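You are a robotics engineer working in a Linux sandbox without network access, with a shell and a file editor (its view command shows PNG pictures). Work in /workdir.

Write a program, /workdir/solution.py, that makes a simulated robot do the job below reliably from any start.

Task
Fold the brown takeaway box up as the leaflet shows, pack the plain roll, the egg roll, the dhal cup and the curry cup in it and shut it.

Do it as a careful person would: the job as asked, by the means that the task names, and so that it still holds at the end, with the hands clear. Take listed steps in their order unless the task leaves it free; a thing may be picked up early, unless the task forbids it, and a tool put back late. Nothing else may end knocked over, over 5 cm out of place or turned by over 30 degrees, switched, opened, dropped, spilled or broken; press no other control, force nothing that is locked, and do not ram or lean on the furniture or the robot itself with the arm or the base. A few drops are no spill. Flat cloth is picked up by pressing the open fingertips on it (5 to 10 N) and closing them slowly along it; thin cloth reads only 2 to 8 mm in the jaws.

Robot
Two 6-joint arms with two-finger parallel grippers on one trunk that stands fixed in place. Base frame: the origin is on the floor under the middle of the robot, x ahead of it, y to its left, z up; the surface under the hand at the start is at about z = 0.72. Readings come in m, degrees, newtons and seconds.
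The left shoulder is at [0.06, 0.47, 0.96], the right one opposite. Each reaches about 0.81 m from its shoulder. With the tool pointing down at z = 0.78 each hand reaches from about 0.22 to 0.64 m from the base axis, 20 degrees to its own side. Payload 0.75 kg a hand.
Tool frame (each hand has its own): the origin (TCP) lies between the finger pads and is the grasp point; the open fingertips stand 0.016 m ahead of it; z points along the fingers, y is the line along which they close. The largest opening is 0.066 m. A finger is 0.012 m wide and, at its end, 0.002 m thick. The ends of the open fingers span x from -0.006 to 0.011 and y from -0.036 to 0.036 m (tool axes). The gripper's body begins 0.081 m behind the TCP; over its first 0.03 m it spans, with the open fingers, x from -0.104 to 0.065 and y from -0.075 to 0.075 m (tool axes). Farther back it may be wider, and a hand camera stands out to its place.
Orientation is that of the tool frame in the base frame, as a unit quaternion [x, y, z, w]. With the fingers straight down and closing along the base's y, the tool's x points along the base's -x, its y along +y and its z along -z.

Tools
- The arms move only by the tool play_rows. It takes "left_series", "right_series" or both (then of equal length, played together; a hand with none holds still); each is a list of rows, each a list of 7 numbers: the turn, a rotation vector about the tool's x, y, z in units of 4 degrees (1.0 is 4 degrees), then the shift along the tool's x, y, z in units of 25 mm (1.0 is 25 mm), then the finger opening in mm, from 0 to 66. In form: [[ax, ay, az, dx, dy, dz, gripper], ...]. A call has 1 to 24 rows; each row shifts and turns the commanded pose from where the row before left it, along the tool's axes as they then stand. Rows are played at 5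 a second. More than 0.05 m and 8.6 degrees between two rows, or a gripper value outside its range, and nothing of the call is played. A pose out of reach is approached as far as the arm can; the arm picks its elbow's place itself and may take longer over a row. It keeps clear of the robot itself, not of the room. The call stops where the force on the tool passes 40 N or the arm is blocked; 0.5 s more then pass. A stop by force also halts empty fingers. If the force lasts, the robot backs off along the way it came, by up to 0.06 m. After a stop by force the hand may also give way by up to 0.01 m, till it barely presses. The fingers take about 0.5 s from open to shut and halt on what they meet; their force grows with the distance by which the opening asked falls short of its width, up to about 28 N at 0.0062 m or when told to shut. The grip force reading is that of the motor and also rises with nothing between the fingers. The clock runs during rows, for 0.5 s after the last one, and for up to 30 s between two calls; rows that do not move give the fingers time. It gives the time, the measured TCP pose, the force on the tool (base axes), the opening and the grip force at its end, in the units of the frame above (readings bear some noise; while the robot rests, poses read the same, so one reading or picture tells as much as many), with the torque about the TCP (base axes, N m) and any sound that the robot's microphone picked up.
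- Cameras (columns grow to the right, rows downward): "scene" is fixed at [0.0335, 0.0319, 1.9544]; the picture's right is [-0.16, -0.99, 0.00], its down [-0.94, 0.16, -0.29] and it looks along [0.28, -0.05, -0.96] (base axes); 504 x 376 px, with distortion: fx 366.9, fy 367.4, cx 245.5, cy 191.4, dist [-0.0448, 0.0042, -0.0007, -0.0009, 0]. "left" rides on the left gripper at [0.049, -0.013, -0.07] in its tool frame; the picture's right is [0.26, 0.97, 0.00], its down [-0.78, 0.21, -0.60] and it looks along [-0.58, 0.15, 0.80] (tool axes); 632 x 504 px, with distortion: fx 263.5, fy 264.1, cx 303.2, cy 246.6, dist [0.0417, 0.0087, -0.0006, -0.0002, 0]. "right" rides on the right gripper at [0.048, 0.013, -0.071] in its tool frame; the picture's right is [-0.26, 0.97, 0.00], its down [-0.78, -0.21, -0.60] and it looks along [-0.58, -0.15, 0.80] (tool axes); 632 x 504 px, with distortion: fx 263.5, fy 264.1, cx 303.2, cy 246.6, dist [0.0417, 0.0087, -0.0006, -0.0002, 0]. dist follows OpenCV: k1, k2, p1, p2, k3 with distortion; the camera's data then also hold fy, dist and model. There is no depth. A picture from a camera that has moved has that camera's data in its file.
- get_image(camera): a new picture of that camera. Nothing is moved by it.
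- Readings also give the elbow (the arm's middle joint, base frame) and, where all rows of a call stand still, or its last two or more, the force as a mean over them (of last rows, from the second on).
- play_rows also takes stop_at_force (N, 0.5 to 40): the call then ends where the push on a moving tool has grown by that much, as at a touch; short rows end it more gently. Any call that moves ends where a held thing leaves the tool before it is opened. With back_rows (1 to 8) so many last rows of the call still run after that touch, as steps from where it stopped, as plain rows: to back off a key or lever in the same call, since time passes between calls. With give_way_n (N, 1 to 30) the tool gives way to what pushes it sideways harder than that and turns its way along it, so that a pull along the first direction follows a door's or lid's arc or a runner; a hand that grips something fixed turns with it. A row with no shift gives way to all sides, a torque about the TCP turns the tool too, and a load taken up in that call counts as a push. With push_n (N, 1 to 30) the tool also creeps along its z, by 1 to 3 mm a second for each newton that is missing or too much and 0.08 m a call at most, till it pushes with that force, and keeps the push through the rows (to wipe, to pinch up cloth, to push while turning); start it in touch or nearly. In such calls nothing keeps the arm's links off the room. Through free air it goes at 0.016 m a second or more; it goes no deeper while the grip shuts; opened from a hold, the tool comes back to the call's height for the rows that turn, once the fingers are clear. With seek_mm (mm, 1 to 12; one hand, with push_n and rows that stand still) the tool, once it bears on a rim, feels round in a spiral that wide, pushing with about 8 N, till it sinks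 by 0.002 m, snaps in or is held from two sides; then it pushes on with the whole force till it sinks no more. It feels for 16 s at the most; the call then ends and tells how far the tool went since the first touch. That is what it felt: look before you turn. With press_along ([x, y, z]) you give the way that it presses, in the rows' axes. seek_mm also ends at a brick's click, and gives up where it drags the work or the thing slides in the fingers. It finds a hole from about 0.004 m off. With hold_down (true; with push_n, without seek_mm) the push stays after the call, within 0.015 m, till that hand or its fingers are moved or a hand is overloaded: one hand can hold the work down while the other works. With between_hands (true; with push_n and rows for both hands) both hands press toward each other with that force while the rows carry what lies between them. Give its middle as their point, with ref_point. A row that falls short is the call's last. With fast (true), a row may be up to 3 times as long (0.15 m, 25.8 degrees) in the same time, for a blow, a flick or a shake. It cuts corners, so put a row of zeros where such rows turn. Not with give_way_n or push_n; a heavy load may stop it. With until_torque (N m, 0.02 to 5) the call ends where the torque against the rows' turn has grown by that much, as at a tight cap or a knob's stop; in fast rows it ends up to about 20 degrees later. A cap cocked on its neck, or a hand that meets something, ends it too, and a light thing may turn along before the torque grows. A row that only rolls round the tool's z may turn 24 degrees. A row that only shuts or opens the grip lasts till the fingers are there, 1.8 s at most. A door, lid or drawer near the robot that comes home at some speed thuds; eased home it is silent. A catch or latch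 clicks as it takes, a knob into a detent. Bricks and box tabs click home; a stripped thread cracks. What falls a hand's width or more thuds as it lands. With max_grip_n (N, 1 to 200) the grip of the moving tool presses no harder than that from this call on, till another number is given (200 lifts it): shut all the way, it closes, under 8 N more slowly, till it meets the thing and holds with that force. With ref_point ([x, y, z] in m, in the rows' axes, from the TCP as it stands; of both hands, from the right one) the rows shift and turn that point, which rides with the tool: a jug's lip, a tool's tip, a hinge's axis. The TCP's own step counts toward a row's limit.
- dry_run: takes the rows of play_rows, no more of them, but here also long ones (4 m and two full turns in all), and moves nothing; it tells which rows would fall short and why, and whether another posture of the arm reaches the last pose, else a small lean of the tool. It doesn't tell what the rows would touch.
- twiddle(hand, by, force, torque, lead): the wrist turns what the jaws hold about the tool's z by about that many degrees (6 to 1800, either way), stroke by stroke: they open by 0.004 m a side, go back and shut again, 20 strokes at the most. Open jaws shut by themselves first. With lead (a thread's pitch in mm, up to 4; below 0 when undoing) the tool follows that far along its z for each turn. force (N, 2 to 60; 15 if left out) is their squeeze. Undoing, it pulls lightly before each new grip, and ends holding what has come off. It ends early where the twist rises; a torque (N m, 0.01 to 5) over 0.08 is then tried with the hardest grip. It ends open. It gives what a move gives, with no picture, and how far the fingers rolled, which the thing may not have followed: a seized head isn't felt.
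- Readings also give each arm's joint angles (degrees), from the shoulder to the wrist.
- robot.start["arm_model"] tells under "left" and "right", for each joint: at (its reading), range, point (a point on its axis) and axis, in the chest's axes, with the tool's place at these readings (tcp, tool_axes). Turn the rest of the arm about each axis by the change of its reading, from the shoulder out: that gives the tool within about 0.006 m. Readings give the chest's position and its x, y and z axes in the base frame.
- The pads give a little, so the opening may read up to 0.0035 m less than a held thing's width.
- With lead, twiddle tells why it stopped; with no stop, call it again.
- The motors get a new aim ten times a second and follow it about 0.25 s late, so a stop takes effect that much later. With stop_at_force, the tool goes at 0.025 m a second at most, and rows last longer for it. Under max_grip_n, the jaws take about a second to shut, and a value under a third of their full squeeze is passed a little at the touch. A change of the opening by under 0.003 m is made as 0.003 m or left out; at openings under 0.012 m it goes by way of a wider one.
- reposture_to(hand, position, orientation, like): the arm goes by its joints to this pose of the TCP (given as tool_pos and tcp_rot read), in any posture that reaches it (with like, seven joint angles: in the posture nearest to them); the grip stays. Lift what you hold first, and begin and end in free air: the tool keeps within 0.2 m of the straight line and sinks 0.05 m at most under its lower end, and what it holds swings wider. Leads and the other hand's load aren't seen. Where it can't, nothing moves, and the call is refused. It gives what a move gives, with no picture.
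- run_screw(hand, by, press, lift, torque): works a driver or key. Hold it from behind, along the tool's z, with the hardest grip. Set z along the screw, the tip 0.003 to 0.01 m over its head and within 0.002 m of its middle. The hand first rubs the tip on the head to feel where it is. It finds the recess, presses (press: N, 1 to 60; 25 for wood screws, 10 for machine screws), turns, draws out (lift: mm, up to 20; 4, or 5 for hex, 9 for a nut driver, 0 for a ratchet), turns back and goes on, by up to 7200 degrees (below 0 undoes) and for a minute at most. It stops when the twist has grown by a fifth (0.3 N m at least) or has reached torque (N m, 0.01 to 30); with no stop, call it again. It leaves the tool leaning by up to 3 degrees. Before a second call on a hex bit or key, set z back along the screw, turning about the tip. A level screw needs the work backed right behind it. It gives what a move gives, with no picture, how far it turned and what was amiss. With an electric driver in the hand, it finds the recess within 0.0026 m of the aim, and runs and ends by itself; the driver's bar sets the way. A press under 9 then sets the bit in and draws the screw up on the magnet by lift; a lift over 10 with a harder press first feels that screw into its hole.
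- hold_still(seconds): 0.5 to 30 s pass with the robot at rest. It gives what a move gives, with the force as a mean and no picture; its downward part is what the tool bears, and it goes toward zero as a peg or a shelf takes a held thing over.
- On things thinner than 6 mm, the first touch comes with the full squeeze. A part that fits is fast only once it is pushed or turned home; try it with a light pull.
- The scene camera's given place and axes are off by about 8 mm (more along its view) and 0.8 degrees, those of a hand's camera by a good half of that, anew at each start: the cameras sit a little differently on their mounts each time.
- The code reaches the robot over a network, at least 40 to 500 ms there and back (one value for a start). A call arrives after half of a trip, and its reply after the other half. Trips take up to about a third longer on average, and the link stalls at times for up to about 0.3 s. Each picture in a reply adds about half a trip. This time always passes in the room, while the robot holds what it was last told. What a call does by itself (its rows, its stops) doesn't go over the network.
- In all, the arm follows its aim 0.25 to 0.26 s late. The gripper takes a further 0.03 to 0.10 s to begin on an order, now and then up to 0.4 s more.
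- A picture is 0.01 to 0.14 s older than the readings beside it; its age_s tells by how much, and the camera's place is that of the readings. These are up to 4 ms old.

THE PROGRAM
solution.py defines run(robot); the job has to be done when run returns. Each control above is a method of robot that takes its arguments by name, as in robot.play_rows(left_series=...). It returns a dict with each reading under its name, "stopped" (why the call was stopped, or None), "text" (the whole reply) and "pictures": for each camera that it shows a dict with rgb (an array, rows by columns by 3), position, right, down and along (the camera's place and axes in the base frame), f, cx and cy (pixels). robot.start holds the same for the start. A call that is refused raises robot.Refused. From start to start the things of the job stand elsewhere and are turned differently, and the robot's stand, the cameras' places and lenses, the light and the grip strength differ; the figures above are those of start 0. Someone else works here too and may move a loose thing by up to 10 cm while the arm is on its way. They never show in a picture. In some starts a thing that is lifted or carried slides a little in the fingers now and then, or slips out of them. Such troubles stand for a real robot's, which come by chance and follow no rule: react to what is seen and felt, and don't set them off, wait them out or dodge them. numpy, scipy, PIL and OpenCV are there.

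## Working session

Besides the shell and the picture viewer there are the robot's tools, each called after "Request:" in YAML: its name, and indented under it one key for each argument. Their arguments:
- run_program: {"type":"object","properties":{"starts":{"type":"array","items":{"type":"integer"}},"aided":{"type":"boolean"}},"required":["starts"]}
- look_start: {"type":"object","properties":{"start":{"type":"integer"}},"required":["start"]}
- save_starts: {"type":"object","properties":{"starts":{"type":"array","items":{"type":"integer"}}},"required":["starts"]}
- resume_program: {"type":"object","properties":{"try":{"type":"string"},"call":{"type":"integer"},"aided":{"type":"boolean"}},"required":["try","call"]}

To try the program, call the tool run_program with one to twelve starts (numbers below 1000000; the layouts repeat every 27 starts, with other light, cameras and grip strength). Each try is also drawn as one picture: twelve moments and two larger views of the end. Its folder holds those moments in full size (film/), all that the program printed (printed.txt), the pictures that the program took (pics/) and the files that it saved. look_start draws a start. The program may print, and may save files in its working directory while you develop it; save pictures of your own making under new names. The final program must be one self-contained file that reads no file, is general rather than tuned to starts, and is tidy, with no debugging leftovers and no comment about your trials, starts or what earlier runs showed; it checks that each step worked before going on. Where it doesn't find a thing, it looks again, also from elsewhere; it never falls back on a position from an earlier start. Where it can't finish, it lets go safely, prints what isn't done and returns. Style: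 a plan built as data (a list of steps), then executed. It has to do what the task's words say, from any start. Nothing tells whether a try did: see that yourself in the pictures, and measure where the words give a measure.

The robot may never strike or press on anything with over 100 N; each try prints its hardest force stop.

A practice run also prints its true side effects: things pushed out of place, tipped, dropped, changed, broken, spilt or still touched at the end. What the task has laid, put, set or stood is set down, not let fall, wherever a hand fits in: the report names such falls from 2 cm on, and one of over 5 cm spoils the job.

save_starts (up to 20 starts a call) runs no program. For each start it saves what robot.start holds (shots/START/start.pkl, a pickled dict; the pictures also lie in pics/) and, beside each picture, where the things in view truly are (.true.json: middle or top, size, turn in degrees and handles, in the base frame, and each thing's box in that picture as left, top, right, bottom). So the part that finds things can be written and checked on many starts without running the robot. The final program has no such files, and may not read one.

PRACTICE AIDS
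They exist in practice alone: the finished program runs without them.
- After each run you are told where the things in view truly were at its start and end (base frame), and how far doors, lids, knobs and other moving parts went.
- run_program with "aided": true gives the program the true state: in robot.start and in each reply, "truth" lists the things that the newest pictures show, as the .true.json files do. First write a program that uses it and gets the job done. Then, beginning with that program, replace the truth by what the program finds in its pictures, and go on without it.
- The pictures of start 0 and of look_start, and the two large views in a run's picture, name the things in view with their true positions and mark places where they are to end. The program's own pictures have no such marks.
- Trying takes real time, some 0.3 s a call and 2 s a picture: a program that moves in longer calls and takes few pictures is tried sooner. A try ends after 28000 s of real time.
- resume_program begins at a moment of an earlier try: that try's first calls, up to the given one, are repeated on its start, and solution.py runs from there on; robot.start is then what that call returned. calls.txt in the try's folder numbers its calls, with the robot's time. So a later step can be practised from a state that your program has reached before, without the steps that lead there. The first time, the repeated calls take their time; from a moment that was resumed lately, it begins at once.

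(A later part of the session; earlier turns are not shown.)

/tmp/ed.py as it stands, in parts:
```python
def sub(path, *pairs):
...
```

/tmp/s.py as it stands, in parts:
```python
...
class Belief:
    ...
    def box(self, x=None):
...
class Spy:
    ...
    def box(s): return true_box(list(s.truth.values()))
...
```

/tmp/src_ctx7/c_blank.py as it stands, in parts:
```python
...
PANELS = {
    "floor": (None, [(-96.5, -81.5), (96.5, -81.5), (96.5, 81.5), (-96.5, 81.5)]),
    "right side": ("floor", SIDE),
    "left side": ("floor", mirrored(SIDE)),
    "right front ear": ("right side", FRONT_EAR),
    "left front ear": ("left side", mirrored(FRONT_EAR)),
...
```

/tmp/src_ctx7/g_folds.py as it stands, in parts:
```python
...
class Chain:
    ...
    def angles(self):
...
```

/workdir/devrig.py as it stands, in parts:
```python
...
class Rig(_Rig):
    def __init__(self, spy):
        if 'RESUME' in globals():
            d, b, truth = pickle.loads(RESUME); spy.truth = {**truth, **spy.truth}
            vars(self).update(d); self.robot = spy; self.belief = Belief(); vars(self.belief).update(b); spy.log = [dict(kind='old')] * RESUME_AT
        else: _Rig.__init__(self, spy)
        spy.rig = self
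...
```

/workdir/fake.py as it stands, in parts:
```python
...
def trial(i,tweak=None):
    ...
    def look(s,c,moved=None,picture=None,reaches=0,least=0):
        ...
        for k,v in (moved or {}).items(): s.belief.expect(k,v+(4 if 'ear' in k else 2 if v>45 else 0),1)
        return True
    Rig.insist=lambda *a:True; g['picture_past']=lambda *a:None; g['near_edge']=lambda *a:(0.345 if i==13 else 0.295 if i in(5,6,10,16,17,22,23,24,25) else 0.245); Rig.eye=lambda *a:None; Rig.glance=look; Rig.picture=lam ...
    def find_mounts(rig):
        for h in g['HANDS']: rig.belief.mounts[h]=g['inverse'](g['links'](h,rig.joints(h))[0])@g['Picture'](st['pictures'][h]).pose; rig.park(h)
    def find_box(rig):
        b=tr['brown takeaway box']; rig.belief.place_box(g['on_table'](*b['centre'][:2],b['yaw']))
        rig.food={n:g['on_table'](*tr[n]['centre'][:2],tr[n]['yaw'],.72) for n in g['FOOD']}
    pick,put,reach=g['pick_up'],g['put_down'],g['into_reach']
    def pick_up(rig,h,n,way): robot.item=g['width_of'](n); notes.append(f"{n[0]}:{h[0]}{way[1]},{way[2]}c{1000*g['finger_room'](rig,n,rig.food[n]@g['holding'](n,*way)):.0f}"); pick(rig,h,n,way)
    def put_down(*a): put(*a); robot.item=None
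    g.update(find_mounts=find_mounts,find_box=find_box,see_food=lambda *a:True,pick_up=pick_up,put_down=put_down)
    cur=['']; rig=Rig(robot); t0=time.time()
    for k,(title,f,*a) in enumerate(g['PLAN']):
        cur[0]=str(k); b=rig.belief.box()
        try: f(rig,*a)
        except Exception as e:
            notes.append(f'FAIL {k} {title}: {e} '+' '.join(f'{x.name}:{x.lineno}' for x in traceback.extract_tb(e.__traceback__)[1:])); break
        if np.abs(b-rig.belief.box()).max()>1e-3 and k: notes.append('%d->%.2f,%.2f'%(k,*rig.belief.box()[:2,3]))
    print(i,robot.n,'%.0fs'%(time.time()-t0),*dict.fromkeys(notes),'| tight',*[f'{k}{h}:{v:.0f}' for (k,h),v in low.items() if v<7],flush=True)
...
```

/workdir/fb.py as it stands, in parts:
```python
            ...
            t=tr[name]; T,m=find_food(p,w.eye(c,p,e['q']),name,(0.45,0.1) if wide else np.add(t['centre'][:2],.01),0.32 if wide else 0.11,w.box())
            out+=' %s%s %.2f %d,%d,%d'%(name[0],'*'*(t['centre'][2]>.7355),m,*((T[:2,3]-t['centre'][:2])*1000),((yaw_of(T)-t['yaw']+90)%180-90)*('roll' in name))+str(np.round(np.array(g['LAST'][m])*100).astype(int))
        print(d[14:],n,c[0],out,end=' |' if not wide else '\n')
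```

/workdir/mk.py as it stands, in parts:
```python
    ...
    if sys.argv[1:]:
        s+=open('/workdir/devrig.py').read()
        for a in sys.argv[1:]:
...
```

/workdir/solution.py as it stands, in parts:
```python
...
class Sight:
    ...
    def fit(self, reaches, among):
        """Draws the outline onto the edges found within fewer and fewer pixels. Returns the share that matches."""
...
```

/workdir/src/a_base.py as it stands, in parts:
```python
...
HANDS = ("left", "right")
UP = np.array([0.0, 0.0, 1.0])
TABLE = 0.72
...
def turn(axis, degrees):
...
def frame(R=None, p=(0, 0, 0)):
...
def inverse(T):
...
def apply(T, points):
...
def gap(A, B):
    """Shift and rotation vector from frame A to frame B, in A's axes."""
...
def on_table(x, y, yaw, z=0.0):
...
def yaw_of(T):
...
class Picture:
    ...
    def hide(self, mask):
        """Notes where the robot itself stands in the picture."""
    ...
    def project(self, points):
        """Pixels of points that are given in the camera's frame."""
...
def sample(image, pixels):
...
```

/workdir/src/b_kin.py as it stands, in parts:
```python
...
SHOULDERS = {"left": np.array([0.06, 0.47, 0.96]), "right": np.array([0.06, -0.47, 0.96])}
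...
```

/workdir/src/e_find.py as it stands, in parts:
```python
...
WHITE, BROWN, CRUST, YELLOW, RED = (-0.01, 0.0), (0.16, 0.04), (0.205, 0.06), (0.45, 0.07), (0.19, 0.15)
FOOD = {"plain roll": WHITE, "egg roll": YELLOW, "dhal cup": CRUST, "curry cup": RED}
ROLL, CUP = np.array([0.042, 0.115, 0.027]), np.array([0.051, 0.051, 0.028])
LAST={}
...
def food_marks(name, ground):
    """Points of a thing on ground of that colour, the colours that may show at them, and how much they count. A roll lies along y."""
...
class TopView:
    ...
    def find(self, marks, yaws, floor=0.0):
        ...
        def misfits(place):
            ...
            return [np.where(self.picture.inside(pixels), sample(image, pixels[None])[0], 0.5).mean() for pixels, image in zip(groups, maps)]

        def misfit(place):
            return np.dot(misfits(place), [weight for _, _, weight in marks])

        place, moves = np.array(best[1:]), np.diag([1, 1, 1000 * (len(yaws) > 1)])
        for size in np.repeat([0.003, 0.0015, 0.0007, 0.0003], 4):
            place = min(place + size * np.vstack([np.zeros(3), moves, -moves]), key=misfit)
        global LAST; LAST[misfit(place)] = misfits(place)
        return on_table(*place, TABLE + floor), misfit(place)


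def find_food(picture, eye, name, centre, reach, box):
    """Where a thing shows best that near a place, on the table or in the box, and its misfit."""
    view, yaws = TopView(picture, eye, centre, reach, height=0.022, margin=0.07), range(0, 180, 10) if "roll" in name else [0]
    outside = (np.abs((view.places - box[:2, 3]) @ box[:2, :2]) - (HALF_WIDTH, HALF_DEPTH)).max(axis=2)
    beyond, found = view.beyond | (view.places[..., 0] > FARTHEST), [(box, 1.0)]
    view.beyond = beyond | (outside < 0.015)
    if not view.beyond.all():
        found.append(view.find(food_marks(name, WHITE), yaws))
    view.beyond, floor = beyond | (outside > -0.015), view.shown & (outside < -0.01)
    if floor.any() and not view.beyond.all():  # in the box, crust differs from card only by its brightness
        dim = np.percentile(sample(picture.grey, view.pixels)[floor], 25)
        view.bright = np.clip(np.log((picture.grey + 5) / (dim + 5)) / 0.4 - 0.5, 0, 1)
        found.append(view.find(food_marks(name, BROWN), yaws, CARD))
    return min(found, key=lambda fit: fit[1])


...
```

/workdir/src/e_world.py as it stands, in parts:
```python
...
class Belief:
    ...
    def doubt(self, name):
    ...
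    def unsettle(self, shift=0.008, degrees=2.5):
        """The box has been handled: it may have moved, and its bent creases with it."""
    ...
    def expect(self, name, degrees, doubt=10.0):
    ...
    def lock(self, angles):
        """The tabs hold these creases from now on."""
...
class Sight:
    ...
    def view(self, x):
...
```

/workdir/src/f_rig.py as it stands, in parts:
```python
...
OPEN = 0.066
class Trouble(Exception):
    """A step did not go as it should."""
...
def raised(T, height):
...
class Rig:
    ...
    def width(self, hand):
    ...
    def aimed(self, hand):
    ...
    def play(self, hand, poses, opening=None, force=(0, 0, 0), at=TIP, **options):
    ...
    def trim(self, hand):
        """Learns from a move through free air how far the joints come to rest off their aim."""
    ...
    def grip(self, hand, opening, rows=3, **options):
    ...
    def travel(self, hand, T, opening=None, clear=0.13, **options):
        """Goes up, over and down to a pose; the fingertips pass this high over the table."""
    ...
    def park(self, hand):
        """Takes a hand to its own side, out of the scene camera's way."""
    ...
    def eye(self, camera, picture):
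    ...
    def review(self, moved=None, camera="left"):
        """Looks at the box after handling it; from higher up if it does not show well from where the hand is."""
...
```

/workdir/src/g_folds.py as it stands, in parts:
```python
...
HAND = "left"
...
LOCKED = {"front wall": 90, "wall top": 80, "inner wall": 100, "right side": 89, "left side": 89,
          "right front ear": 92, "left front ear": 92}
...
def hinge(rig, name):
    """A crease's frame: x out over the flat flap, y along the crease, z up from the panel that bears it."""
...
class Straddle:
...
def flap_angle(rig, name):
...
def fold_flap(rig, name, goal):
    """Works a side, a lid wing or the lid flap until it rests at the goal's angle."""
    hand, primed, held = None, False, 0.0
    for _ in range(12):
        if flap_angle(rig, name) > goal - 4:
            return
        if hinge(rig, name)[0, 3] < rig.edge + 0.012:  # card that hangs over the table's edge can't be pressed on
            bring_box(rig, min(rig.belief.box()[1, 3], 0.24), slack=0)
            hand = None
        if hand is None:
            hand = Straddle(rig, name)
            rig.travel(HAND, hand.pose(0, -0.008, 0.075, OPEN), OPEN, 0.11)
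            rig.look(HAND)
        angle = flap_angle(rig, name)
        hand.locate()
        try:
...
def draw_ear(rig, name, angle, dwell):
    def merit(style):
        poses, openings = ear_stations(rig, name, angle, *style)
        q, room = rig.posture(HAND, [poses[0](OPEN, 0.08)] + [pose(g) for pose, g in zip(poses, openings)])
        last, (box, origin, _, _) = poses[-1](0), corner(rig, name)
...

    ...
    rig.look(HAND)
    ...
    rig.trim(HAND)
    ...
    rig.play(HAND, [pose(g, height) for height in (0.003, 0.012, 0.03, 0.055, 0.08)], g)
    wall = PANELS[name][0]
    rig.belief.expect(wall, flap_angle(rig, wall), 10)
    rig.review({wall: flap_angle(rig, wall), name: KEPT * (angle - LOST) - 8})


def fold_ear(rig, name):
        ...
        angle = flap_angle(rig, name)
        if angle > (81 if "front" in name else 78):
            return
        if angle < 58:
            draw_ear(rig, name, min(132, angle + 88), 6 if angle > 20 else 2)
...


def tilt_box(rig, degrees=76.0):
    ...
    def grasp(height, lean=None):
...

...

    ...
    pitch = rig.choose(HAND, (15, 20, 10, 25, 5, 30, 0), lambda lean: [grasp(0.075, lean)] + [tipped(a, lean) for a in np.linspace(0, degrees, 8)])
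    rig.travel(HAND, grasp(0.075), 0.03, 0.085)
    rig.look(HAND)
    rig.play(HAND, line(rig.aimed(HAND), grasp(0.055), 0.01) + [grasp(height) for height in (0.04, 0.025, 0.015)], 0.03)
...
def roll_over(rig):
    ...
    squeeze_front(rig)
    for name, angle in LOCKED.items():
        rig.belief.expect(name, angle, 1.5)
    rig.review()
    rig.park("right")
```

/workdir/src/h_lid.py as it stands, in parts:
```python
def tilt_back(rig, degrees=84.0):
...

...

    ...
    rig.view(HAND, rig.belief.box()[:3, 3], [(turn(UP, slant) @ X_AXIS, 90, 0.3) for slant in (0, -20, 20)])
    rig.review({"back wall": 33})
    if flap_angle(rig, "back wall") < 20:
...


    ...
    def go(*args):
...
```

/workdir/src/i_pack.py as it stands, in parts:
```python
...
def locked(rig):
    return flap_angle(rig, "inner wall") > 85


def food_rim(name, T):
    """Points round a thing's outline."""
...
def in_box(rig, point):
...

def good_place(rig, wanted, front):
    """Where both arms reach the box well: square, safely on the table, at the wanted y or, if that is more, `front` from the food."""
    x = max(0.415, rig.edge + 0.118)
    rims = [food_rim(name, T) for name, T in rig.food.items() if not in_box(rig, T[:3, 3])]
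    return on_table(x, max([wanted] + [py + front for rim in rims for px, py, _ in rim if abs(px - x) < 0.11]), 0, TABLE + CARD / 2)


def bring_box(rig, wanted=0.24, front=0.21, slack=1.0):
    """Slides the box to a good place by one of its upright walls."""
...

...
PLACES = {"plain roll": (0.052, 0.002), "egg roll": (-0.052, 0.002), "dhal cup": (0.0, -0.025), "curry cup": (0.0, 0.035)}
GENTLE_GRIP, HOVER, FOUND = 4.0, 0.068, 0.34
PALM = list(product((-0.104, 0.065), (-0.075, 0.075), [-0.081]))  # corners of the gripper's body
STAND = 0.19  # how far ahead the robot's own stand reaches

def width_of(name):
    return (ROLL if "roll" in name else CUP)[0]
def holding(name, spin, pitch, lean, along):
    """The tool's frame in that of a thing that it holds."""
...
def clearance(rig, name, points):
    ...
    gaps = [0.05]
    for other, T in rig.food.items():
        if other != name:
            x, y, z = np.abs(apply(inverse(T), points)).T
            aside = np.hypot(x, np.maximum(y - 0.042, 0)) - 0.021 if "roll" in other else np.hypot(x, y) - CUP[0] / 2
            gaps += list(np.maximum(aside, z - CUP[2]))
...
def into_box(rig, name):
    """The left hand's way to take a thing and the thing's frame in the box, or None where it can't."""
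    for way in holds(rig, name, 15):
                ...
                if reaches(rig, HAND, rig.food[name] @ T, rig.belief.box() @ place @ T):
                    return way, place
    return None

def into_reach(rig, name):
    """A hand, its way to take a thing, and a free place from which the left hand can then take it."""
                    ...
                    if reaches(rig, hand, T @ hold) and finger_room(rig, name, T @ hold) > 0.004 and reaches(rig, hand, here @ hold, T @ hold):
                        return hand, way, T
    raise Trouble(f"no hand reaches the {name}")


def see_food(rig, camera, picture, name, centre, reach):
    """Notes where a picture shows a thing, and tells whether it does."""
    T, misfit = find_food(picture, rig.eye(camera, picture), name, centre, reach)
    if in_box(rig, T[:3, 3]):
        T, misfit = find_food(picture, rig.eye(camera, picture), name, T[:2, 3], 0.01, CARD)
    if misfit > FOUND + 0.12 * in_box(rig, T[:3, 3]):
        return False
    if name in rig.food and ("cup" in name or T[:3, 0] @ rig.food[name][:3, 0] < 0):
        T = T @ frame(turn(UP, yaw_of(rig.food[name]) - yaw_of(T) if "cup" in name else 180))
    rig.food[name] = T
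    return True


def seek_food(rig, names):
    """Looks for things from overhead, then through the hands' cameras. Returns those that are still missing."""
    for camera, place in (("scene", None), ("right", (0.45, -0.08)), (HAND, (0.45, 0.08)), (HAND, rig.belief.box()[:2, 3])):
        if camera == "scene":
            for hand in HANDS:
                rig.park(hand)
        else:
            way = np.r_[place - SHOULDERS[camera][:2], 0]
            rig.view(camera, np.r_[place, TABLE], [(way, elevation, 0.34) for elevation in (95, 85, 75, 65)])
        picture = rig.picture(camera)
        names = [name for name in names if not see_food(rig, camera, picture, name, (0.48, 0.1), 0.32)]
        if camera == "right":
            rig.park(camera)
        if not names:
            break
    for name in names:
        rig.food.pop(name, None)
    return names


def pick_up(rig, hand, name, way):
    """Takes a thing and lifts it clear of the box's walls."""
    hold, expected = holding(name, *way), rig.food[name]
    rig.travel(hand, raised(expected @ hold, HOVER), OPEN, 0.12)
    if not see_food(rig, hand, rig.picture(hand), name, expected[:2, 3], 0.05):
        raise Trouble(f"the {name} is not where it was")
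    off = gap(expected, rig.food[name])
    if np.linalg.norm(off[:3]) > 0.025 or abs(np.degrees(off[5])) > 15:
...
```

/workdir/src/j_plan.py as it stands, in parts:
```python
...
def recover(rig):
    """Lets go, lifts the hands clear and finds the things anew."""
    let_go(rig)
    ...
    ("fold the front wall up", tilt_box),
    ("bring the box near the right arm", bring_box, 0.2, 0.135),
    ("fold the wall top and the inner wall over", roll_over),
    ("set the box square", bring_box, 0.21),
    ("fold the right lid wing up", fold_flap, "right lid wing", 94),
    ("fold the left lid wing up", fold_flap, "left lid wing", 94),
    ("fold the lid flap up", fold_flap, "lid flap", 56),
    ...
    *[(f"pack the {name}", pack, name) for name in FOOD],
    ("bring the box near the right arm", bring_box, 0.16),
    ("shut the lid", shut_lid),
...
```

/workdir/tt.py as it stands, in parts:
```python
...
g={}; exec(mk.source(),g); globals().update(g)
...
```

```bash
cd /workdir; cat > a_.py <<'E'
from ed import sub
sub('src/e_find.py','LAST={}\n','','''        global LAST; LAST[misfit(place)] = misfits(place)
        return on_table(*place, TABLE + floor), misfit(place)''','''        return on_table(*place, TABLE + floor), max(misfit(place), max(misfits(place)) - 0.35)''',
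'''    return min(found, key=lambda fit: fit[1])
''','''
    def dull(T):
        """Whether what is taken for a white label is no brighter than the ground."""
        label, *_, ground = [np.median(sample(picture.grey, picture.project(apply(inverse(eye) @ T, points))[None])) for points, _, _ in food_marks(name, WHITE)]
        return name != "egg roll" and label < 1.08 * ground

    return min([(T, misfit + 0.12 * dull(T)) for T, misfit in found], key=lambda fit: fit[1])
''')
sub('fb.py',"+str(np.round(np.array(g['LAST'][m])*100).astype(int))","")
s=open('src/i_pack.py').read(); a=s.index('def see_food(')
s=s[:a]+'''def see_food(rig, camera, picture, name, centre, reach):
    """Notes where a picture shows a thing, and tells whether it does."""
    T, misfit = find_food(picture, rig.eye(camera, picture), name, centre, reach, rig.belief.box())
    known = rig.food.pop(name, T)
    if "cup" in name or T[:3, 0] @ known[:3, 0] < 0:
        T = T @ frame(turn(UP, yaw_of(known) - yaw_of(T) if "cup" in name else 180))
    if misfit < FOUND:
        rig.food[name] = T
    return misfit < FOUND


def seek_food(rig, names):
    """Looks for things through the hands' cameras, from one place after another. Returns those that are still missing."""
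    middle = rig.belief.box()[:2, 3]
    for hand, place, distance in (("right", (0.45, -0.06), 0.34), (HAND, (0.45, 0.04), 0.3), (HAND, middle, 0.25),
                                  ("right", (0.34, -0.06), 0.25), ("right", (0.56, -0.06), 0.25), (HAND, middle + (0.1, 0), 0.34)):
        way = np.r_[place - SHOULDERS[hand][:2], 0]
        rig.park(other(hand))
        rig.view(hand, np.r_[place, TABLE], [(way, elevation, distance) for elevation in (95, 85, 75, 65, 55, 45)])
        picture = rig.picture(hand)
        names = [name for name in names if not see_food(rig, hand, picture, name, (0.45, 0.1), 0.32)]
        if not names:
            break
    rig.park("right")
    return names


def take(rig, hand, name, way):
    """Looks at a thing from above and closes the fingers round it. Tells whether it lay as expected and is held."""
    hold, expected = holding(name, *way), rig.food[name]
    rig.travel(hand, raised(expected @ hold, HOVER), OPEN, 0.12)
    if not see_food(rig, hand, rig.picture(hand), name, expected[:2, 3], 0.11):
        return False
    if np.abs(gap(expected, rig.food[name]) / (0.02, 0.02, 1, 1, 1, 0.2)).max() > 1:
        return False
    T, opening = rig.food[name] @ hold, min(width_of(name) + (0.01 if in_box(rig, expected[:3, 3]) else 0.016), OPEN)
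    rig.play(hand, [raised(T, height) for height in (0.055, 0.042, 0.032, 0.026)], opening)
    rig.trim(hand)
    rig.play(hand, [raised(T, height) for height in (0.018, 0.01, 0.004, 0)], opening)
    rig.grip(hand, 0, 8, max_grip_n=GENTLE_GRIP)
    if not grips(rig, hand, name):
        release(rig, hand, name, T)
    return grips(rig, hand, name)


def grips(rig, hand, name):
    return rig.opening[hand] == 0 and -0.012 < rig.width(hand) - width_of(name) < 0.005


def lower(rig, hand, T):
    rig.play(hand, [raised(T, height) for height in (HOVER, 0.055, 0.042, 0.034)], carrying=True)
    rig.trim(hand)
    rig.play(hand, [raised(T, height) for height in (0.027, 0.02, 0.013, 0.007, 0.003, 0, -0.001)], carrying=True)


def release(rig, hand, name, T):
    rig.play(hand, [raised(T, height) for height in (0, 0, 0, 0.004, 0.012, 0.025, 0.045, HOVER, HOVER)], [width_of(name) + 0.007] * 7 + [OPEN] * 2)


def picture_past(rig, name, way):
    """A picture of the left hand's camera in which the thing that it holds counts as hidden."""
    picture, T = rig.picture(HAND), inverse(holding(name, *way) @ rig.belief.mounts[HAND])
    rims = np.vstack([food_rim(name, T @ frame(p=UP * height)) for height in (0.005, CUP[2])])
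    hull = cv2.convexHull(np.round(picture.project(rims)).astype(np.int32))
    picture.hide(cv2.fillConvexPoly(np.zeros(picture.grey.shape, np.uint8), hull, 1))
    return picture


def carry(rig, hand, name, way, place, boxed):
    """Moves a thing to a place, which is given in the box's frame if it is to be boxed. If that fails, it is put back."""
    def goal():
        return rig.belief.box() @ place if boxed else place

    rig.park(other(hand))
    if not take(rig, hand, name, way):
        return
    hold = holding(name, *way)
    origin = rig.food[name] @ hold
    try:
        rig.play(hand, [raised(origin, height) for height in (0.004, 0.012, 0.025, 0.04, 0.055, HOVER)], carrying=True)
        if boxed:
            rig.travel(hand, raised(rig.belief.box() @ on_table(0, 0, yaw_of(place)) @ hold, 0.11), clear=HOVER, carrying=True)
            rig.belief.unsettle(0.003, 1)
            rig.look(hand, picture=picture_past(rig, name, way))
        rig.travel(hand, raised(goal() @ hold, HOVER), clear=HOVER, carrying=True)
        lower(rig, hand, goal() @ hold)
    except Trouble:
        rig.grip(hand, 0, 5)
        if not grips(rig, hand, name):  # it has slipped out of the fingers
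            rig.go(hand, raised(rig.aimed(hand), 0.04), OPEN)
            del rig.food[name]
            return
        rig.travel(hand, raised(origin, HOVER), clear=HOVER + 0.015)
        lower(rig, hand, origin)
        release(rig, hand, name, origin)
        raise
    rig.food[name] = goal()
    release(rig, hand, name, goal() @ hold)
    see_food(rig, hand, rig.picture(hand), name, goal()[:2, 3], 0.05)


def packed(rig, name):
    off = gap(rig.belief.box() @ on_table(*PLACES[name], 0), rig.food[name])
    return abs(off[0]) < 0.009 and abs(off[1]) < 0.012 and ("cup" in name or abs(np.sin(off[5])) < 0.15)


def pack(rig, name):
    """Puts a thing in its place in the box, by way of a place on the table where the left hand does not reach it."""
    for _ in range(8):
        if name not in rig.food and seek_food(rig, [name]):
            raise Trouble(f"the {name} is nowhere to be seen")
        if packed(rig, name):
            return
        hand, way, place, boxed = into_box(rig, name) or into_reach(rig, name)
        carry(rig, hand, name, way, place, boxed)
    raise Trouble(f"the {name} does not lie in its place")
'''
open('src/i_pack.py','w').write(s)
sub('src/i_pack.py','                    return way, place\n','                    return HAND, way, place, True\n','return hand, way, T\n','return hand, way, T, False\n','4.0, 0.068, 0.34','4.0, 0.068, 0.31',
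'''"""The left hand's way to take a thing and the thing's frame in the box, or None where it can't."""''','''"""The left hand, its way to take a thing and the thing's frame in the box, or None where it can't."""''',
'''def width_of(name):''','''def other(hand):
    return HANDS[hand == HANDS[0]]


def width_of(name):''','''    for other, T in rig.food.items():
        if other != name:''','''    for neighbour, T in rig.food.items():
        if neighbour != name:''','if "roll" in other else','if "roll" in neighbour else',
'def good_place(rig, wanted, front):','def good_place(rig, x, y, front):','''at the wanted y or, if that is more, `front` from the food."""
    x = max(0.415, rig.edge + 0.118)''','''at that x and y or, if that is more, `front` from the food."""
    x = max(x, rig.edge + 0.118)''','max([wanted] + [py','max([y] + [py','def bring_box(rig, wanted=0.24, front=0.21, slack=1.0):','def bring_box(rig, x=0.415, y=0.24, front=0.21, slack=1.0):','good_place(rig, wanted, front)','good_place(rig, x, y, front)')
sub('src/j_plan.py','bring_box, 0.2, 0.135','bring_box, 0.415, 0.2, 0.135','bring_box, 0.21)','bring_box, 0.415, 0.21)','bring_box, 0.16','bring_box, 0.415, 0.16',
'''    ("fold the left lid wing up"''','''    ("move the box away from the left shoulder", bring_box, 0.445, 0.21),
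    ("fold the left lid wing up"''','''    find_box(rig)
    seek_food(rig, FOOD)


def let_go''','''    find_box(rig)


def let_go''','finds the things anew','finds the box anew')
sub('src/g_folds.py','''        if hinge(rig, name)[0, 3] < rig.edge + 0.012:  # card that hangs over the table's edge can't be pressed on
            bring_box(rig, min(rig.belief.box()[1, 3], 0.24), slack=0)''','''        place = hinge(rig, name)[:3, 3]
        if place[0] < rig.edge + 0.012 or np.linalg.norm((place - SHOULDERS[HAND])[:2]) < 0.255:  # over the table's edge, or cramped
            bring_box(rig, 0.44, 0.22, slack=0)''','''    for name, angle in LOCKED.items():
        rig.belief.expect(name, angle, 1.5)
''','''    rig.belief.lock(LOCKED)
''','''        if angle > (81 if "front" in name else 78):
            return
        if angle < 58''','''        if angle - rig.belief.doubt(name) > (80 if "front" in name else 77):
            return
        if angle < 58''','''    wall = PANELS[name][0]
    rig.belief.expect(wall, flap_angle(rig, wall), 10)
''','''    wall = PANELS[name][0]
''','''    rig.travel(HAND, grasp(0.075), 0.03, 0.085)
    rig.look(HAND)''','''    rig.travel(HAND, grasp(0.075), 0.03, 0.085)
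    rig.look(HAND, {name: flap_angle(rig, name)})''')
sub('src/i_pack.py','return flap_angle(rig, "inner wall") > 85','return rig.belief.held.any()')
sub('src/h_lid.py','rig.review({"back wall": 33})','rig.review({"back wall": 35, "lid": 7})')
sub('fake.py',"pick,put,reach=g['pick_up'],g['put_down'],g['into_reach']","pick,put=g['take'],g['release']","; pick(rig,h,n,way)","; return pick(rig,h,n,way)","pick_up=pick_up,put_down=put_down","take=pick_up,release=put_down")
sub('devrig.py',"vars(self.belief).update(b);","vars(self.belief).update(b); self.belief.angles()['inner wall'] > 85 and self.belief.lock(LOCKED);")
E
python3 a_.py; python3 fb.py 76 | grep -o "p\*\? [0-9.]* [-0-9,]*" | tr '\n' ';'; cat > f2.sh <<'E'
(for k in 0 1; do python3 fake.py $(seq $k 2 26) > /tmp/f$k.txt 2>&1 & done; wait); cat /tmp/f[01].txt | sort -n > /tmp/f.txt; grep -E "FAIL|STAND|Error" /tmp/f.txt | cut -c1-400; wc -l < /tmp/f.txt
E
bash f2.sh; head -3 /tmp/f.txt
```

```text
p 0.12 3,6,0;p 0.16 2,6,0;p 0.18 12,7,0;p 0.23 11,6,1;p 0.11 3,6,0;p* 0.17 1,4,1;p* 0.26 1,5,0;p* 0.61 1,34,68;p* 0.16 2,5,2;p 0.15 2,-6,0;p 0.13 1,-2,0;p 0.13 3,-5,0;p 0.13 2,-6,-1;p* 0.19 1,-8,0;p 0.23 -2,15,6;p 0.23 9,2,0;p 0.23 -2,15,5;p 0.22 8,2,0;p 0.12 0,5,0;p 0.21 9,6,1;p 0.23 7,6,1;p 0.12 -1,4,2;p* 0.44 -2,5,0;p 0.11 2,5,0;p 0.22 5,7,1;p 0.24 3,8,-1;p 0.12 1,5,0;p* 0.18 0,7,0;p* 0.25 1,4,0;p 0.10 1,0,0;p 0.12 4,-3,0;p* 0.20 5,-2,0;p* 0.31 8,0,-2;p* 0.33 3,0,-2;27
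0 563 4s 2->0.41,0.29 12->0.41,0.21 14->0.41,0.29 16->0.45,0.29 19->0.41,0.29 p:l29,14c50 22 FAR0.00 p:l0,0c34 e:r8,0c22 e:l0,0c16 d:l0,0c50 c:l0,0c50 26->0.41,0.16 | tight 11l:6 22l:3 23l:4 23r:6
1 552 3s 2->0.41,0.24 12->0.41,0.20 16->0.45,0.21 19->0.41,0.21 p:r0,0c50 p:l0,0c28 e:r8,0c50 e:l0,0c28 d:l0,0c25 c:l-15,0c50 26->0.41,0.16 | tight 11l:7 22r:5 22l:4 23l:4 23r:5 25l:4
2 557 3s 2->0.41,0.24 12->0.41,0.20 14->0.41,0.24 16->0.45,0.24 19->0.41,0.24 p:l22,-10c40 p:l0,0c50 e:r8,0c50 e:l0,0c5 d:l-8,0c23 c:l0,0c50 26->0.41,0.16 | tight 11l:7 22l:4 23r:4 24l:5
```

```bash
cd /workdir && ls && wc -l src/* && cat src/j_plan.py && cat src/i_pack.py
```

```text
a_.py
an1.pkl
an1.py
an2.py
an3.py
an4.py
an5.py
an6.py
b2.sh
bench.py
bot0.py
bot1.py
dbg.py
dev.py
devrig.py
ed.py
evs.py
f2.sh
fake.py
fb.py
fitfinger.py
flap0.py
last.sh
lib0.py
mk.py
montage.py
mounts.pkl
ms.py
old
ov.py
pics
pics.py
r_state.py
res.py
runs
shots
sm.py
solution.py
src
start0
t1.py
t10.py
t11.py
t12.py
t13.py
t14.py
t15.py
t16.py
t17.py
t18.py
t19.py
t2.py
t20.py
t3.py
t4.py
t5.py
t6.py
t7.py
t8.py
t9.py
tb.py
trk0.py
tt.py
v
  136 src/a_base.py
   66 src/b_kin.py
   55 src/c_blank.py
  148 src/d_track.py
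  130 src/e_find.py
  184 src/e_world.py
  261 src/f_rig.py
  446 src/g_folds.py
  145 src/h_lid.py
  261 src/i_pack.py
  110 src/j_plan.py
 1942 total


# ---------------------------------------------------------------- the job

def find_mounts(rig):
    """Finds where each hand's camera truly sits, from the open fingers in its picture."""
    for hand in HANDS:
        rig.park(hand)
        picture = rig.picture(hand)
        nominal = inverse(links(hand, rig.joints(hand))[0]) @ picture.pose
        first = Picture(rig.robot.start["pictures"][hand])
        fits = [find_mount(picture, nominal, rig.width(hand)), find_mount(first, nominal, rig.robot.start[hand + "_width"])]
        rig.belief.mounts[hand] = min(fits, key=lambda fit: fit[1])[0]


def find_box(rig):
    """Seeks the box all over the table from overhead, and else through the left hand's camera."""
    for hand in HANDS:
        rig.park(hand)
    rig.belief.unsettle(0.1, 30)
    try:
        rig.look("scene", reach=0.3)
    except Trouble:
        rig.view(HAND, rig.belief.box()[:3, 3], [(X_AXIS, elevation, 0.4) for elevation in (95, 80, 65)])
        rig.look(HAND, reach=0.25)


def survey(rig):
    """Finds the box, learns from several sides of it how far each arm's readings are off, and finds the food."""
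    find_mounts(rig)
    rig.belief.place_box(on_table(0.45, 0.25, 0), 0.1, 30)
    find_box(rig)
    for hand, y, views in (("right", -0.12, ((60, 85, 0.34), (90, 70, 0.3), (70, 60, 0.26))),
                           (HAND, 0.03, ((0, 90, 0.36), (-90, 90, 0.28), (80, 100, 0.28), (0, 65, 0.26)))):
        for bearing, elevation, distance in views:
            rig.view(hand, apply(rig.belief.box(), (0, y, 0)),
                     [(turn(UP, bearing) @ X_AXIS, elevation - less, distance + less / 400) for less in range(0, 51, 10)])
            rig.look(hand, reach=0.05)
        rig.park(hand)
    picture = rig.picture("scene")
    rig.edge = near_edge(picture, rig.eye("scene", picture))
    seek_food(rig, FOOD)


def fold_first_side(rig):
    """Raises the side that lies handier, so that the box can be moved by it."""
    if max(flap_angle(rig, name) for name in ("right side", "left side")) < 60:
        fold_flap(rig, "right side" if rig.belief.box()[0, 3] < 0.43 else "left side", 83)


def recover(rig):
    """Lets go, lifts the hands clear and finds the box anew."""
    let_go(rig)
    find_box(rig)


def let_go(rig):
    for hand in HANDS:
        opening = min(rig.width(hand) + 0.012, OPEN)
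        rig.grip(hand, opening, max_grip_n=200)
        away = rig.aimed(hand) @ frame(p=-UP * 0.06)
        if apply(rig.aimed(hand), TIP)[2] < TABLE + 0.2 and rig.solve(hand, [away]):
            rig.go(hand, away, step=0.012)


PLAN = [
    ("look over the table", survey),
    ("fold a side up", fold_first_side),
    ("set the blank square", bring_box),
    ("fold the right side up", fold_flap, "right side", 83),
    ("fold the left side up", fold_flap, "left side", 83),
    ("set the blank square", bring_box),
    ("fold the right front ear in", fold_ear, "right front ear"),
    ("fold the left front ear in", fold_ear, "left front ear"),
    ("fold the right back ear in", fold_ear, "right back ear"),
    ("fold the left back ear in", fold_ear, "left back ear"),
    ("set the box square", bring_box),
    ("fold the front wall up", tilt_box),
    ("bring the box near the right arm", bring_box, 0.415, 0.2, 0.135),
    ("fold the wall top and the inner wall over", roll_over),
    ("set the box square", bring_box, 0.415, 0.21),
    ("fold the right lid wing up", fold_flap, "right lid wing", 94),
    ("move the box away from the left shoulder", bring_box, 0.445, 0.21),
    ("fold the left lid wing up", fold_flap, "left lid wing", 94),
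    ("fold the lid flap up", fold_flap, "lid flap", 56),
    ("set the box square", bring_box, 0.415, 0.21),
    ("fold the back wall up", tilt_back),
    ("look for the food", seek_food, FOOD),
    *[(f"pack the {name}", pack, name) for name in FOOD],
    ("bring the box near the right arm", bring_box, 0.415, 0.16),
    ("shut the lid", shut_lid),
]


def run(robot):
    rig = Rig(robot)
    for index, (title, action, *arguments) in enumerate(PLAN):
        for attempt in range(4):
            try:
                if attempt:
                    recover(rig)
                action(rig, *arguments)
                break
            except (Trouble, robot.Refused) as trouble:
                print(f"{title}: {trouble}")
        else:
            let_go(rig)
            print("Not done:", "; ".join(step[0] for step in PLAN[index:]))
            return
    print("The box is folded, packed and shut.")


# ---------------------------------------------------------------- moving the box

def locked(rig):
    return rig.belief.held.any()


def food_rim(name, T):
    """Points round a thing's outline."""
    size = (ROLL if "roll" in name else CUP) / 2
    a = np.radians(np.arange(0, 360, 15))
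    ring = np.c_[np.cos(a), np.sin(a), 0 * a]
    return apply(T, (np.clip(1.3 * ring, -1, 1) if "roll" in name else ring) * size)


def in_box(rig, point):
    x, y, _ = apply(inverse(rig.belief.box()), point)
    return abs(x) < HALF_WIDTH and abs(y) < HALF_DEPTH


def good_place(rig, x, y, front):
    """Where both arms reach the box well: square, safely on the table, at that x and y or, if that is more, `front` from the food."""
    x = max(x, rig.edge + 0.118)
    rims = [food_rim(name, T) for name, T in rig.food.items() if not in_box(rig, T[:3, 3])]
    return on_table(x, max([y] + [py + front for rim in rims for px, py, _ in rim if abs(px - x) < 0.11]), 0, TABLE + CARD / 2)


def bring_box(rig, x=0.415, y=0.24, front=0.21, slack=1.0):
    """Slides the box to a good place by one of its upright walls."""
    target = good_place(rig, x, y, front)
    off = gap(target, rig.belief.box()) + (0, 0.0045, 0, 0, 0, 0)
    walls = ["front wall"] if locked(rig) else [name for name in ("left side", "right side") if flap_angle(rig, name) > 60]
    if not walls or np.abs(off[[0, 1, 5]] / (0.016, 0.02, 0.1)).max() < slack:
        return

    def grasp(box, name, side, pitch, height=0.0):
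        wall = inverse(rig.belief.box()) @ hinge(rig, name)
        middle = (np.interp(height, [0, 0.012], [0.02, 0.04]) / np.tan(np.radians(flap_angle(rig, name))) - 0.0033 * locked(rig), 0, 0.032 + height)
        return box @ wall @ tip_at(turn(X_AXIS, pitch) @ tool_axes(-UP, side * X_AXIS), middle)

    options = [(name, side, pitch) for pitch in (0, 15, -15) for name in walls for side in (1, -1)]
    hold = rig.choose(HAND, options, lambda hold: [grasp(box, *hold, height) for box in (rig.belief.box(), target) for height in (0.05, 0)])
    rig.travel(HAND, grasp(rig.belief.box(), *hold, 0.05), 0.04, 0.18 if flap_angle(rig, "back wall") > 20 else 0.11)
    rig.look(HAND)
    box = rig.belief.box()
    rig.play(HAND, [grasp(box, *hold, height) for height in (0.04, 0.025, 0.012, 0.004, 0)], 0.036)
    rig.trim(HAND)
    rig.play(HAND, [grasp(box, *hold)] * 4, 0, max_grip_n=200)
    if not 0.001 < rig.width(HAND) < 0.014:
        raise Trouble("the wall is not in the fingers")
    rig.play(HAND, [grasp(T, *hold) for T in line(box, target, 0.012, 3.0)] + [grasp(target, *hold)] * 2, 0)
    rig.belief.place_box(on_table(*target[:2, 3], yaw_of(target)), 0.005, 2)
    rig.play(HAND, [grasp(target, *hold, height) for height in (0, 0, 0, 0.012, 0.03, 0.055)], [0.012, 0.025, 0.03, 0.036, 0.045, OPEN])
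    rig.review()


# ---------------------------------------------------------------- packing

PLACES = {"plain roll": (0.052, 0.002), "egg roll": (-0.052, 0.002), "dhal cup": (0.0, -0.025), "curry cup": (0.0, 0.035)}
GENTLE_GRIP, HOVER, FOUND = 4.0, 0.068, 0.31
PALM = list(product((-0.104, 0.065), (-0.075, 0.075), [-0.081]))  # corners of the gripper's body
STAND = 0.19  # how far ahead the robot's own stand reaches


def other(hand):
    return HANDS[hand == HANDS[0]]


def width_of(name):
    return (ROLL if "roll" in name else CUP)[0]


def holding(name, spin, pitch, lean, along):
    """The tool's frame in that of a thing that it holds."""
    height, depth = (0.0135, 0.005) if "roll" in name else (0.025, 0.012)
    return tip_at(turn(UP, spin) @ turn(Y_AXIS, lean) @ pointing(Y_AXIS, 90 - pitch), (0, along, height + 0.0002 * abs(lean)), TIP - UP * depth)


def clearance(rig, name, points):
    """How far points stand from the other food and from the box's walls."""
    gaps = [0.05]
    for neighbour, T in rig.food.items():
        if neighbour != name:
            x, y, z = np.abs(apply(inverse(T), points)).T
            aside = np.hypot(x, np.maximum(y - 0.042, 0)) - 0.021 if "roll" in neighbour else np.hypot(x, y) - CUP[0] / 2
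            gaps += list(np.maximum(aside, z - CUP[2]))
    x, y, z = np.abs(apply(inverse(rig.belief.box()), points)).T
    return min(gaps + list(np.maximum(np.abs(np.maximum(x - HALF_WIDTH, y - HALF_DEPTH + 0.003)) - 0.003, z - WALL)))


def finger_room(rig, name, T):
    """The clearance of the fingers round a thing, with the tool at this pose."""
    fingers = [TIP + (x * (0.005 + 0.2 * up), side * (width_of(name) / 2 + 0.005 + 0.42 * up), -up)
               for x in (-1, 1) for side in (-1, 1) for up in (0, 0.015, 0.04)]
    return clearance(rig, name, apply(T, fingers))


def holds(rig, name, steepest):
    """The ways to take a thing where it lies, leaning by no more than that; the upright and roomy ones first."""
    def cost(way):
        return np.abs(way) @ (0, 1, 2, 3000) - 5000 * min(finger_room(rig, name, rig.food[name] @ holding(name, *way)), 0.005)

    pitches = [pitch for pitch in (0, 8, -8, 15, -15, 22, 29, 36) if pitch <= steepest]
    if "cup" in name:
        return sorted(product(range(0, 360, 15), pitches, [0], [0]), key=cost)
    return sorted(product((0, 180), pitches, (0, 5, -5, 10, -10, 14, -14), (0, 0.015, -0.015) if steepest > 15 else [0]), key=cost)


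def reaches(rig, hand, *poses):
    if min(apply(T, PALM)[:, 0].min() for T in poses) < STAND:
        return False
    return rig.posture(hand, [raised(T, height) for T in poses for height in (0, HOVER)])[1] > 3.5


def into_box(rig, name):
    """The left hand, its way to take a thing and the thing's frame in the box, or None where it can't."""
    for way in holds(rig, name, 15):
        T = holding(name, *way)
        if abs(way[2]) < 6 and reaches(rig, HAND, rig.food[name] @ T):
            for spin in (0, 180) if "roll" in name else (120, 60, -120, -60):
                place = on_table(*PLACES[name], spin - way[0], CARD / 2)
                if reaches(rig, HAND, rig.food[name] @ T, rig.belief.box() @ place @ T):
                    return HAND, way, place, True
    return None


def into_reach(rig, name):
    """A hand, its way to take a thing, and a free place from which the left hand can then take it."""
    here, box = rig.food[name], rig.belief.box()
    places = [on_table(x, y, yaw, TABLE) for x in np.arange(rig.edge + 0.04, 0.56, 0.02)
              for y in np.arange(-0.1, box[1, 3] - HALF_DEPTH - 0.02, 0.02) for yaw in range(0, 360, 30)
              if np.linalg.norm((x, y) - SHOULDERS[HAND][:2]) < 0.585]
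    places = [T for T in places if food_rim(name, T)[:, 0].min() > rig.edge + 0.015 and clearance(rig, name, food_rim(name, T)) > 0.012]
    places.sort(key=lambda T: np.linalg.norm(gap(here, T) * (1, 1, 0, 0, 0, 0.03)))
    for way in holds(rig, name, 36):
        hold = holding(name, *way)
        for hand in HANDS:
            if reaches(rig, hand, here @ hold):
                for T in places:
                    if reaches(rig, hand, T @ hold) and finger_room(rig, name, T @ hold) > 0.004 and reaches(rig, hand, here @ hold, T @ hold):
                        return hand, way, T, False
    raise Trouble(f"no hand reaches the {name}")


def see_food(rig, camera, picture, name, centre, reach):
    """Notes where a picture shows a thing, and tells whether it does."""
    T, misfit = find_food(picture, rig.eye(camera, picture), name, centre, reach, rig.belief.box())
    known = rig.food.pop(name, T)
    if "cup" in name or T[:3, 0] @ known[:3, 0] < 0:
        T = T @ frame(turn(UP, yaw_of(known) - yaw_of(T) if "cup" in name else 180))
    if misfit < FOUND:
        rig.food[name] = T
    return misfit < FOUND


def seek_food(rig, names):
    """Looks for things through the hands' cameras, from one place after another. Returns those that are still missing."""
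    middle = rig.belief.box()[:2, 3]
    for hand, place, distance in (("right", (0.45, -0.06), 0.34), (HAND, (0.45, 0.04), 0.3), (HAND, middle, 0.25),
                                  ("right", (0.34, -0.06), 0.25), ("right", (0.56, -0.06), 0.25), (HAND, middle + (0.1, 0), 0.34)):
        way = np.r_[place - SHOULDERS[hand][:2], 0]
        rig.park(other(hand))
        rig.view(hand, np.r_[place, TABLE], [(way, elevation, distance) for elevation in (95, 85, 75, 65, 55, 45)])
        picture = rig.picture(hand)
        names = [name for name in names if not see_food(rig, hand, picture, name, (0.45, 0.1), 0.32)]
        if not names:
            break
    rig.park("right")
    return names


def take(rig, hand, name, way):
    """Looks at a thing from above and closes the fingers round it. Tells whether it lay as expected and is held."""
    hold, expected = holding(name, *way), rig.food[name]
    rig.travel(hand, raised(expected @ hold, HOVER), OPEN, 0.12)
    if not see_food(rig, hand, rig.picture(hand), name, expected[:2, 3], 0.11):
        return False
    if np.abs(gap(expected, rig.food[name]) / (0.02, 0.02, 1, 1, 1, 0.2)).max() > 1:
        return False
    T, opening = rig.food[name] @ hold, min(width_of(name) + (0.01 if in_box(rig, expected[:3, 3]) else 0.016), OPEN)
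    rig.play(hand, [raised(T, height) for height in (0.055, 0.042, 0.032, 0.026)], opening)
    rig.trim(hand)
    rig.play(hand, [raised(T, height) for height in (0.018, 0.01, 0.004, 0)], opening)
    rig.grip(hand, 0, 8, max_grip_n=GENTLE_GRIP)
    if not grips(rig, hand, name):
        release(rig, hand, name, T)
    return grips(rig, hand, name)


def grips(rig, hand, name):
    return rig.opening[hand] == 0 and -0.012 < rig.width(hand) - width_of(name) < 0.005


def lower(rig, hand, T):
    rig.play(hand, [raised(T, height) for height in (HOVER, 0.055, 0.042, 0.034)], carrying=True)
    rig.trim(hand)
    rig.play(hand, [raised(T, height) for height in (0.027, 0.02, 0.013, 0.007, 0.003, 0, -0.001)], carrying=True)


def release(rig, hand, name, T):
    rig.play(hand, [raised(T, height) for height in (0, 0, 0, 0.004, 0.012, 0.025, 0.045, HOVER, HOVER)], [width_of(name) + 0.007] * 7 + [OPEN] * 2)


def picture_past(rig, name, way):
    """A picture of the left hand's camera in which the thing that it holds counts as hidden."""
    picture, T = rig.picture(HAND), inverse(holding(name, *way) @ rig.belief.mounts[HAND])
    rims = np.vstack([food_rim(name, T @ frame(p=UP * height)) for height in (0.005, CUP[2])])
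    hull = cv2.convexHull(np.round(picture.project(rims)).astype(np.int32))
    picture.hide(cv2.fillConvexPoly(np.zeros(picture.grey.shape, np.uint8), hull, 1))
    return picture


def carry(rig, hand, name, way, place, boxed):
    """Moves a thing to a place, which is given in the box's frame if it is to be boxed. If that fails, it is put back."""
    def goal():
        return rig.belief.box() @ place if boxed else place

    rig.park(other(hand))
    if not take(rig, hand, name, way):
        return
    hold = holding(name, *way)
    origin = rig.food[name] @ hold
    try:
        rig.play(hand, [raised(origin, height) for height in (0.004, 0.012, 0.025, 0.04, 0.055, HOVER)], carrying=True)
        if boxed:
            rig.travel(hand, raised(rig.belief.box() @ on_table(0, 0, yaw_of(place)) @ hold, 0.11), clear=HOVER, carrying=True)
            rig.belief.unsettle(0.003, 1)
            rig.look(hand, picture=picture_past(rig, name, way))
        rig.travel(hand, raised(goal() @ hold, HOVER), clear=HOVER, carrying=True)
        lower(rig, hand, goal() @ hold)
    except Trouble:
        rig.grip(hand, 0, 5)
        if not grips(rig, hand, name):  # it has slipped out of the fingers
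            rig.go(hand, raised(rig.aimed(hand), 0.04), OPEN)
            del rig.food[name]
            return
        rig.travel(hand, raised(origin, HOVER), clear=HOVER + 0.015)
        lower(rig, hand, origin)
        release(rig, hand, name, origin)
        raise
    rig.food[name] = goal()
    release(rig, hand, name, goal() @ hold)
    see_food(rig, hand, rig.picture(hand), name, goal()[:2, 3], 0.05)


def packed(rig, name):
    off = gap(rig.belief.box() @ on_table(*PLACES[name], 0), rig.food[name])
    return abs(off[0]) < 0.009 and abs(off[1]) < 0.012 and ("cup" in name or abs(np.sin(off[5])) < 0.15)


def pack(rig, name):
    """Puts a thing in its place in the box, by way of a place on the table where the left hand does not reach it."""
    for _ in range(8):
        if name not in rig.food and seek_food(rig, [name]):
            raise Trouble(f"the {name} is nowhere to be seen")
        if packed(rig, name):
            return
        hand, way, place, boxed = into_box(rig, name) or into_reach(rig, name)
        carry(rig, hand, name, way, place, boxed)
    raise Trouble(f"the {name} does not lie in its place")
```

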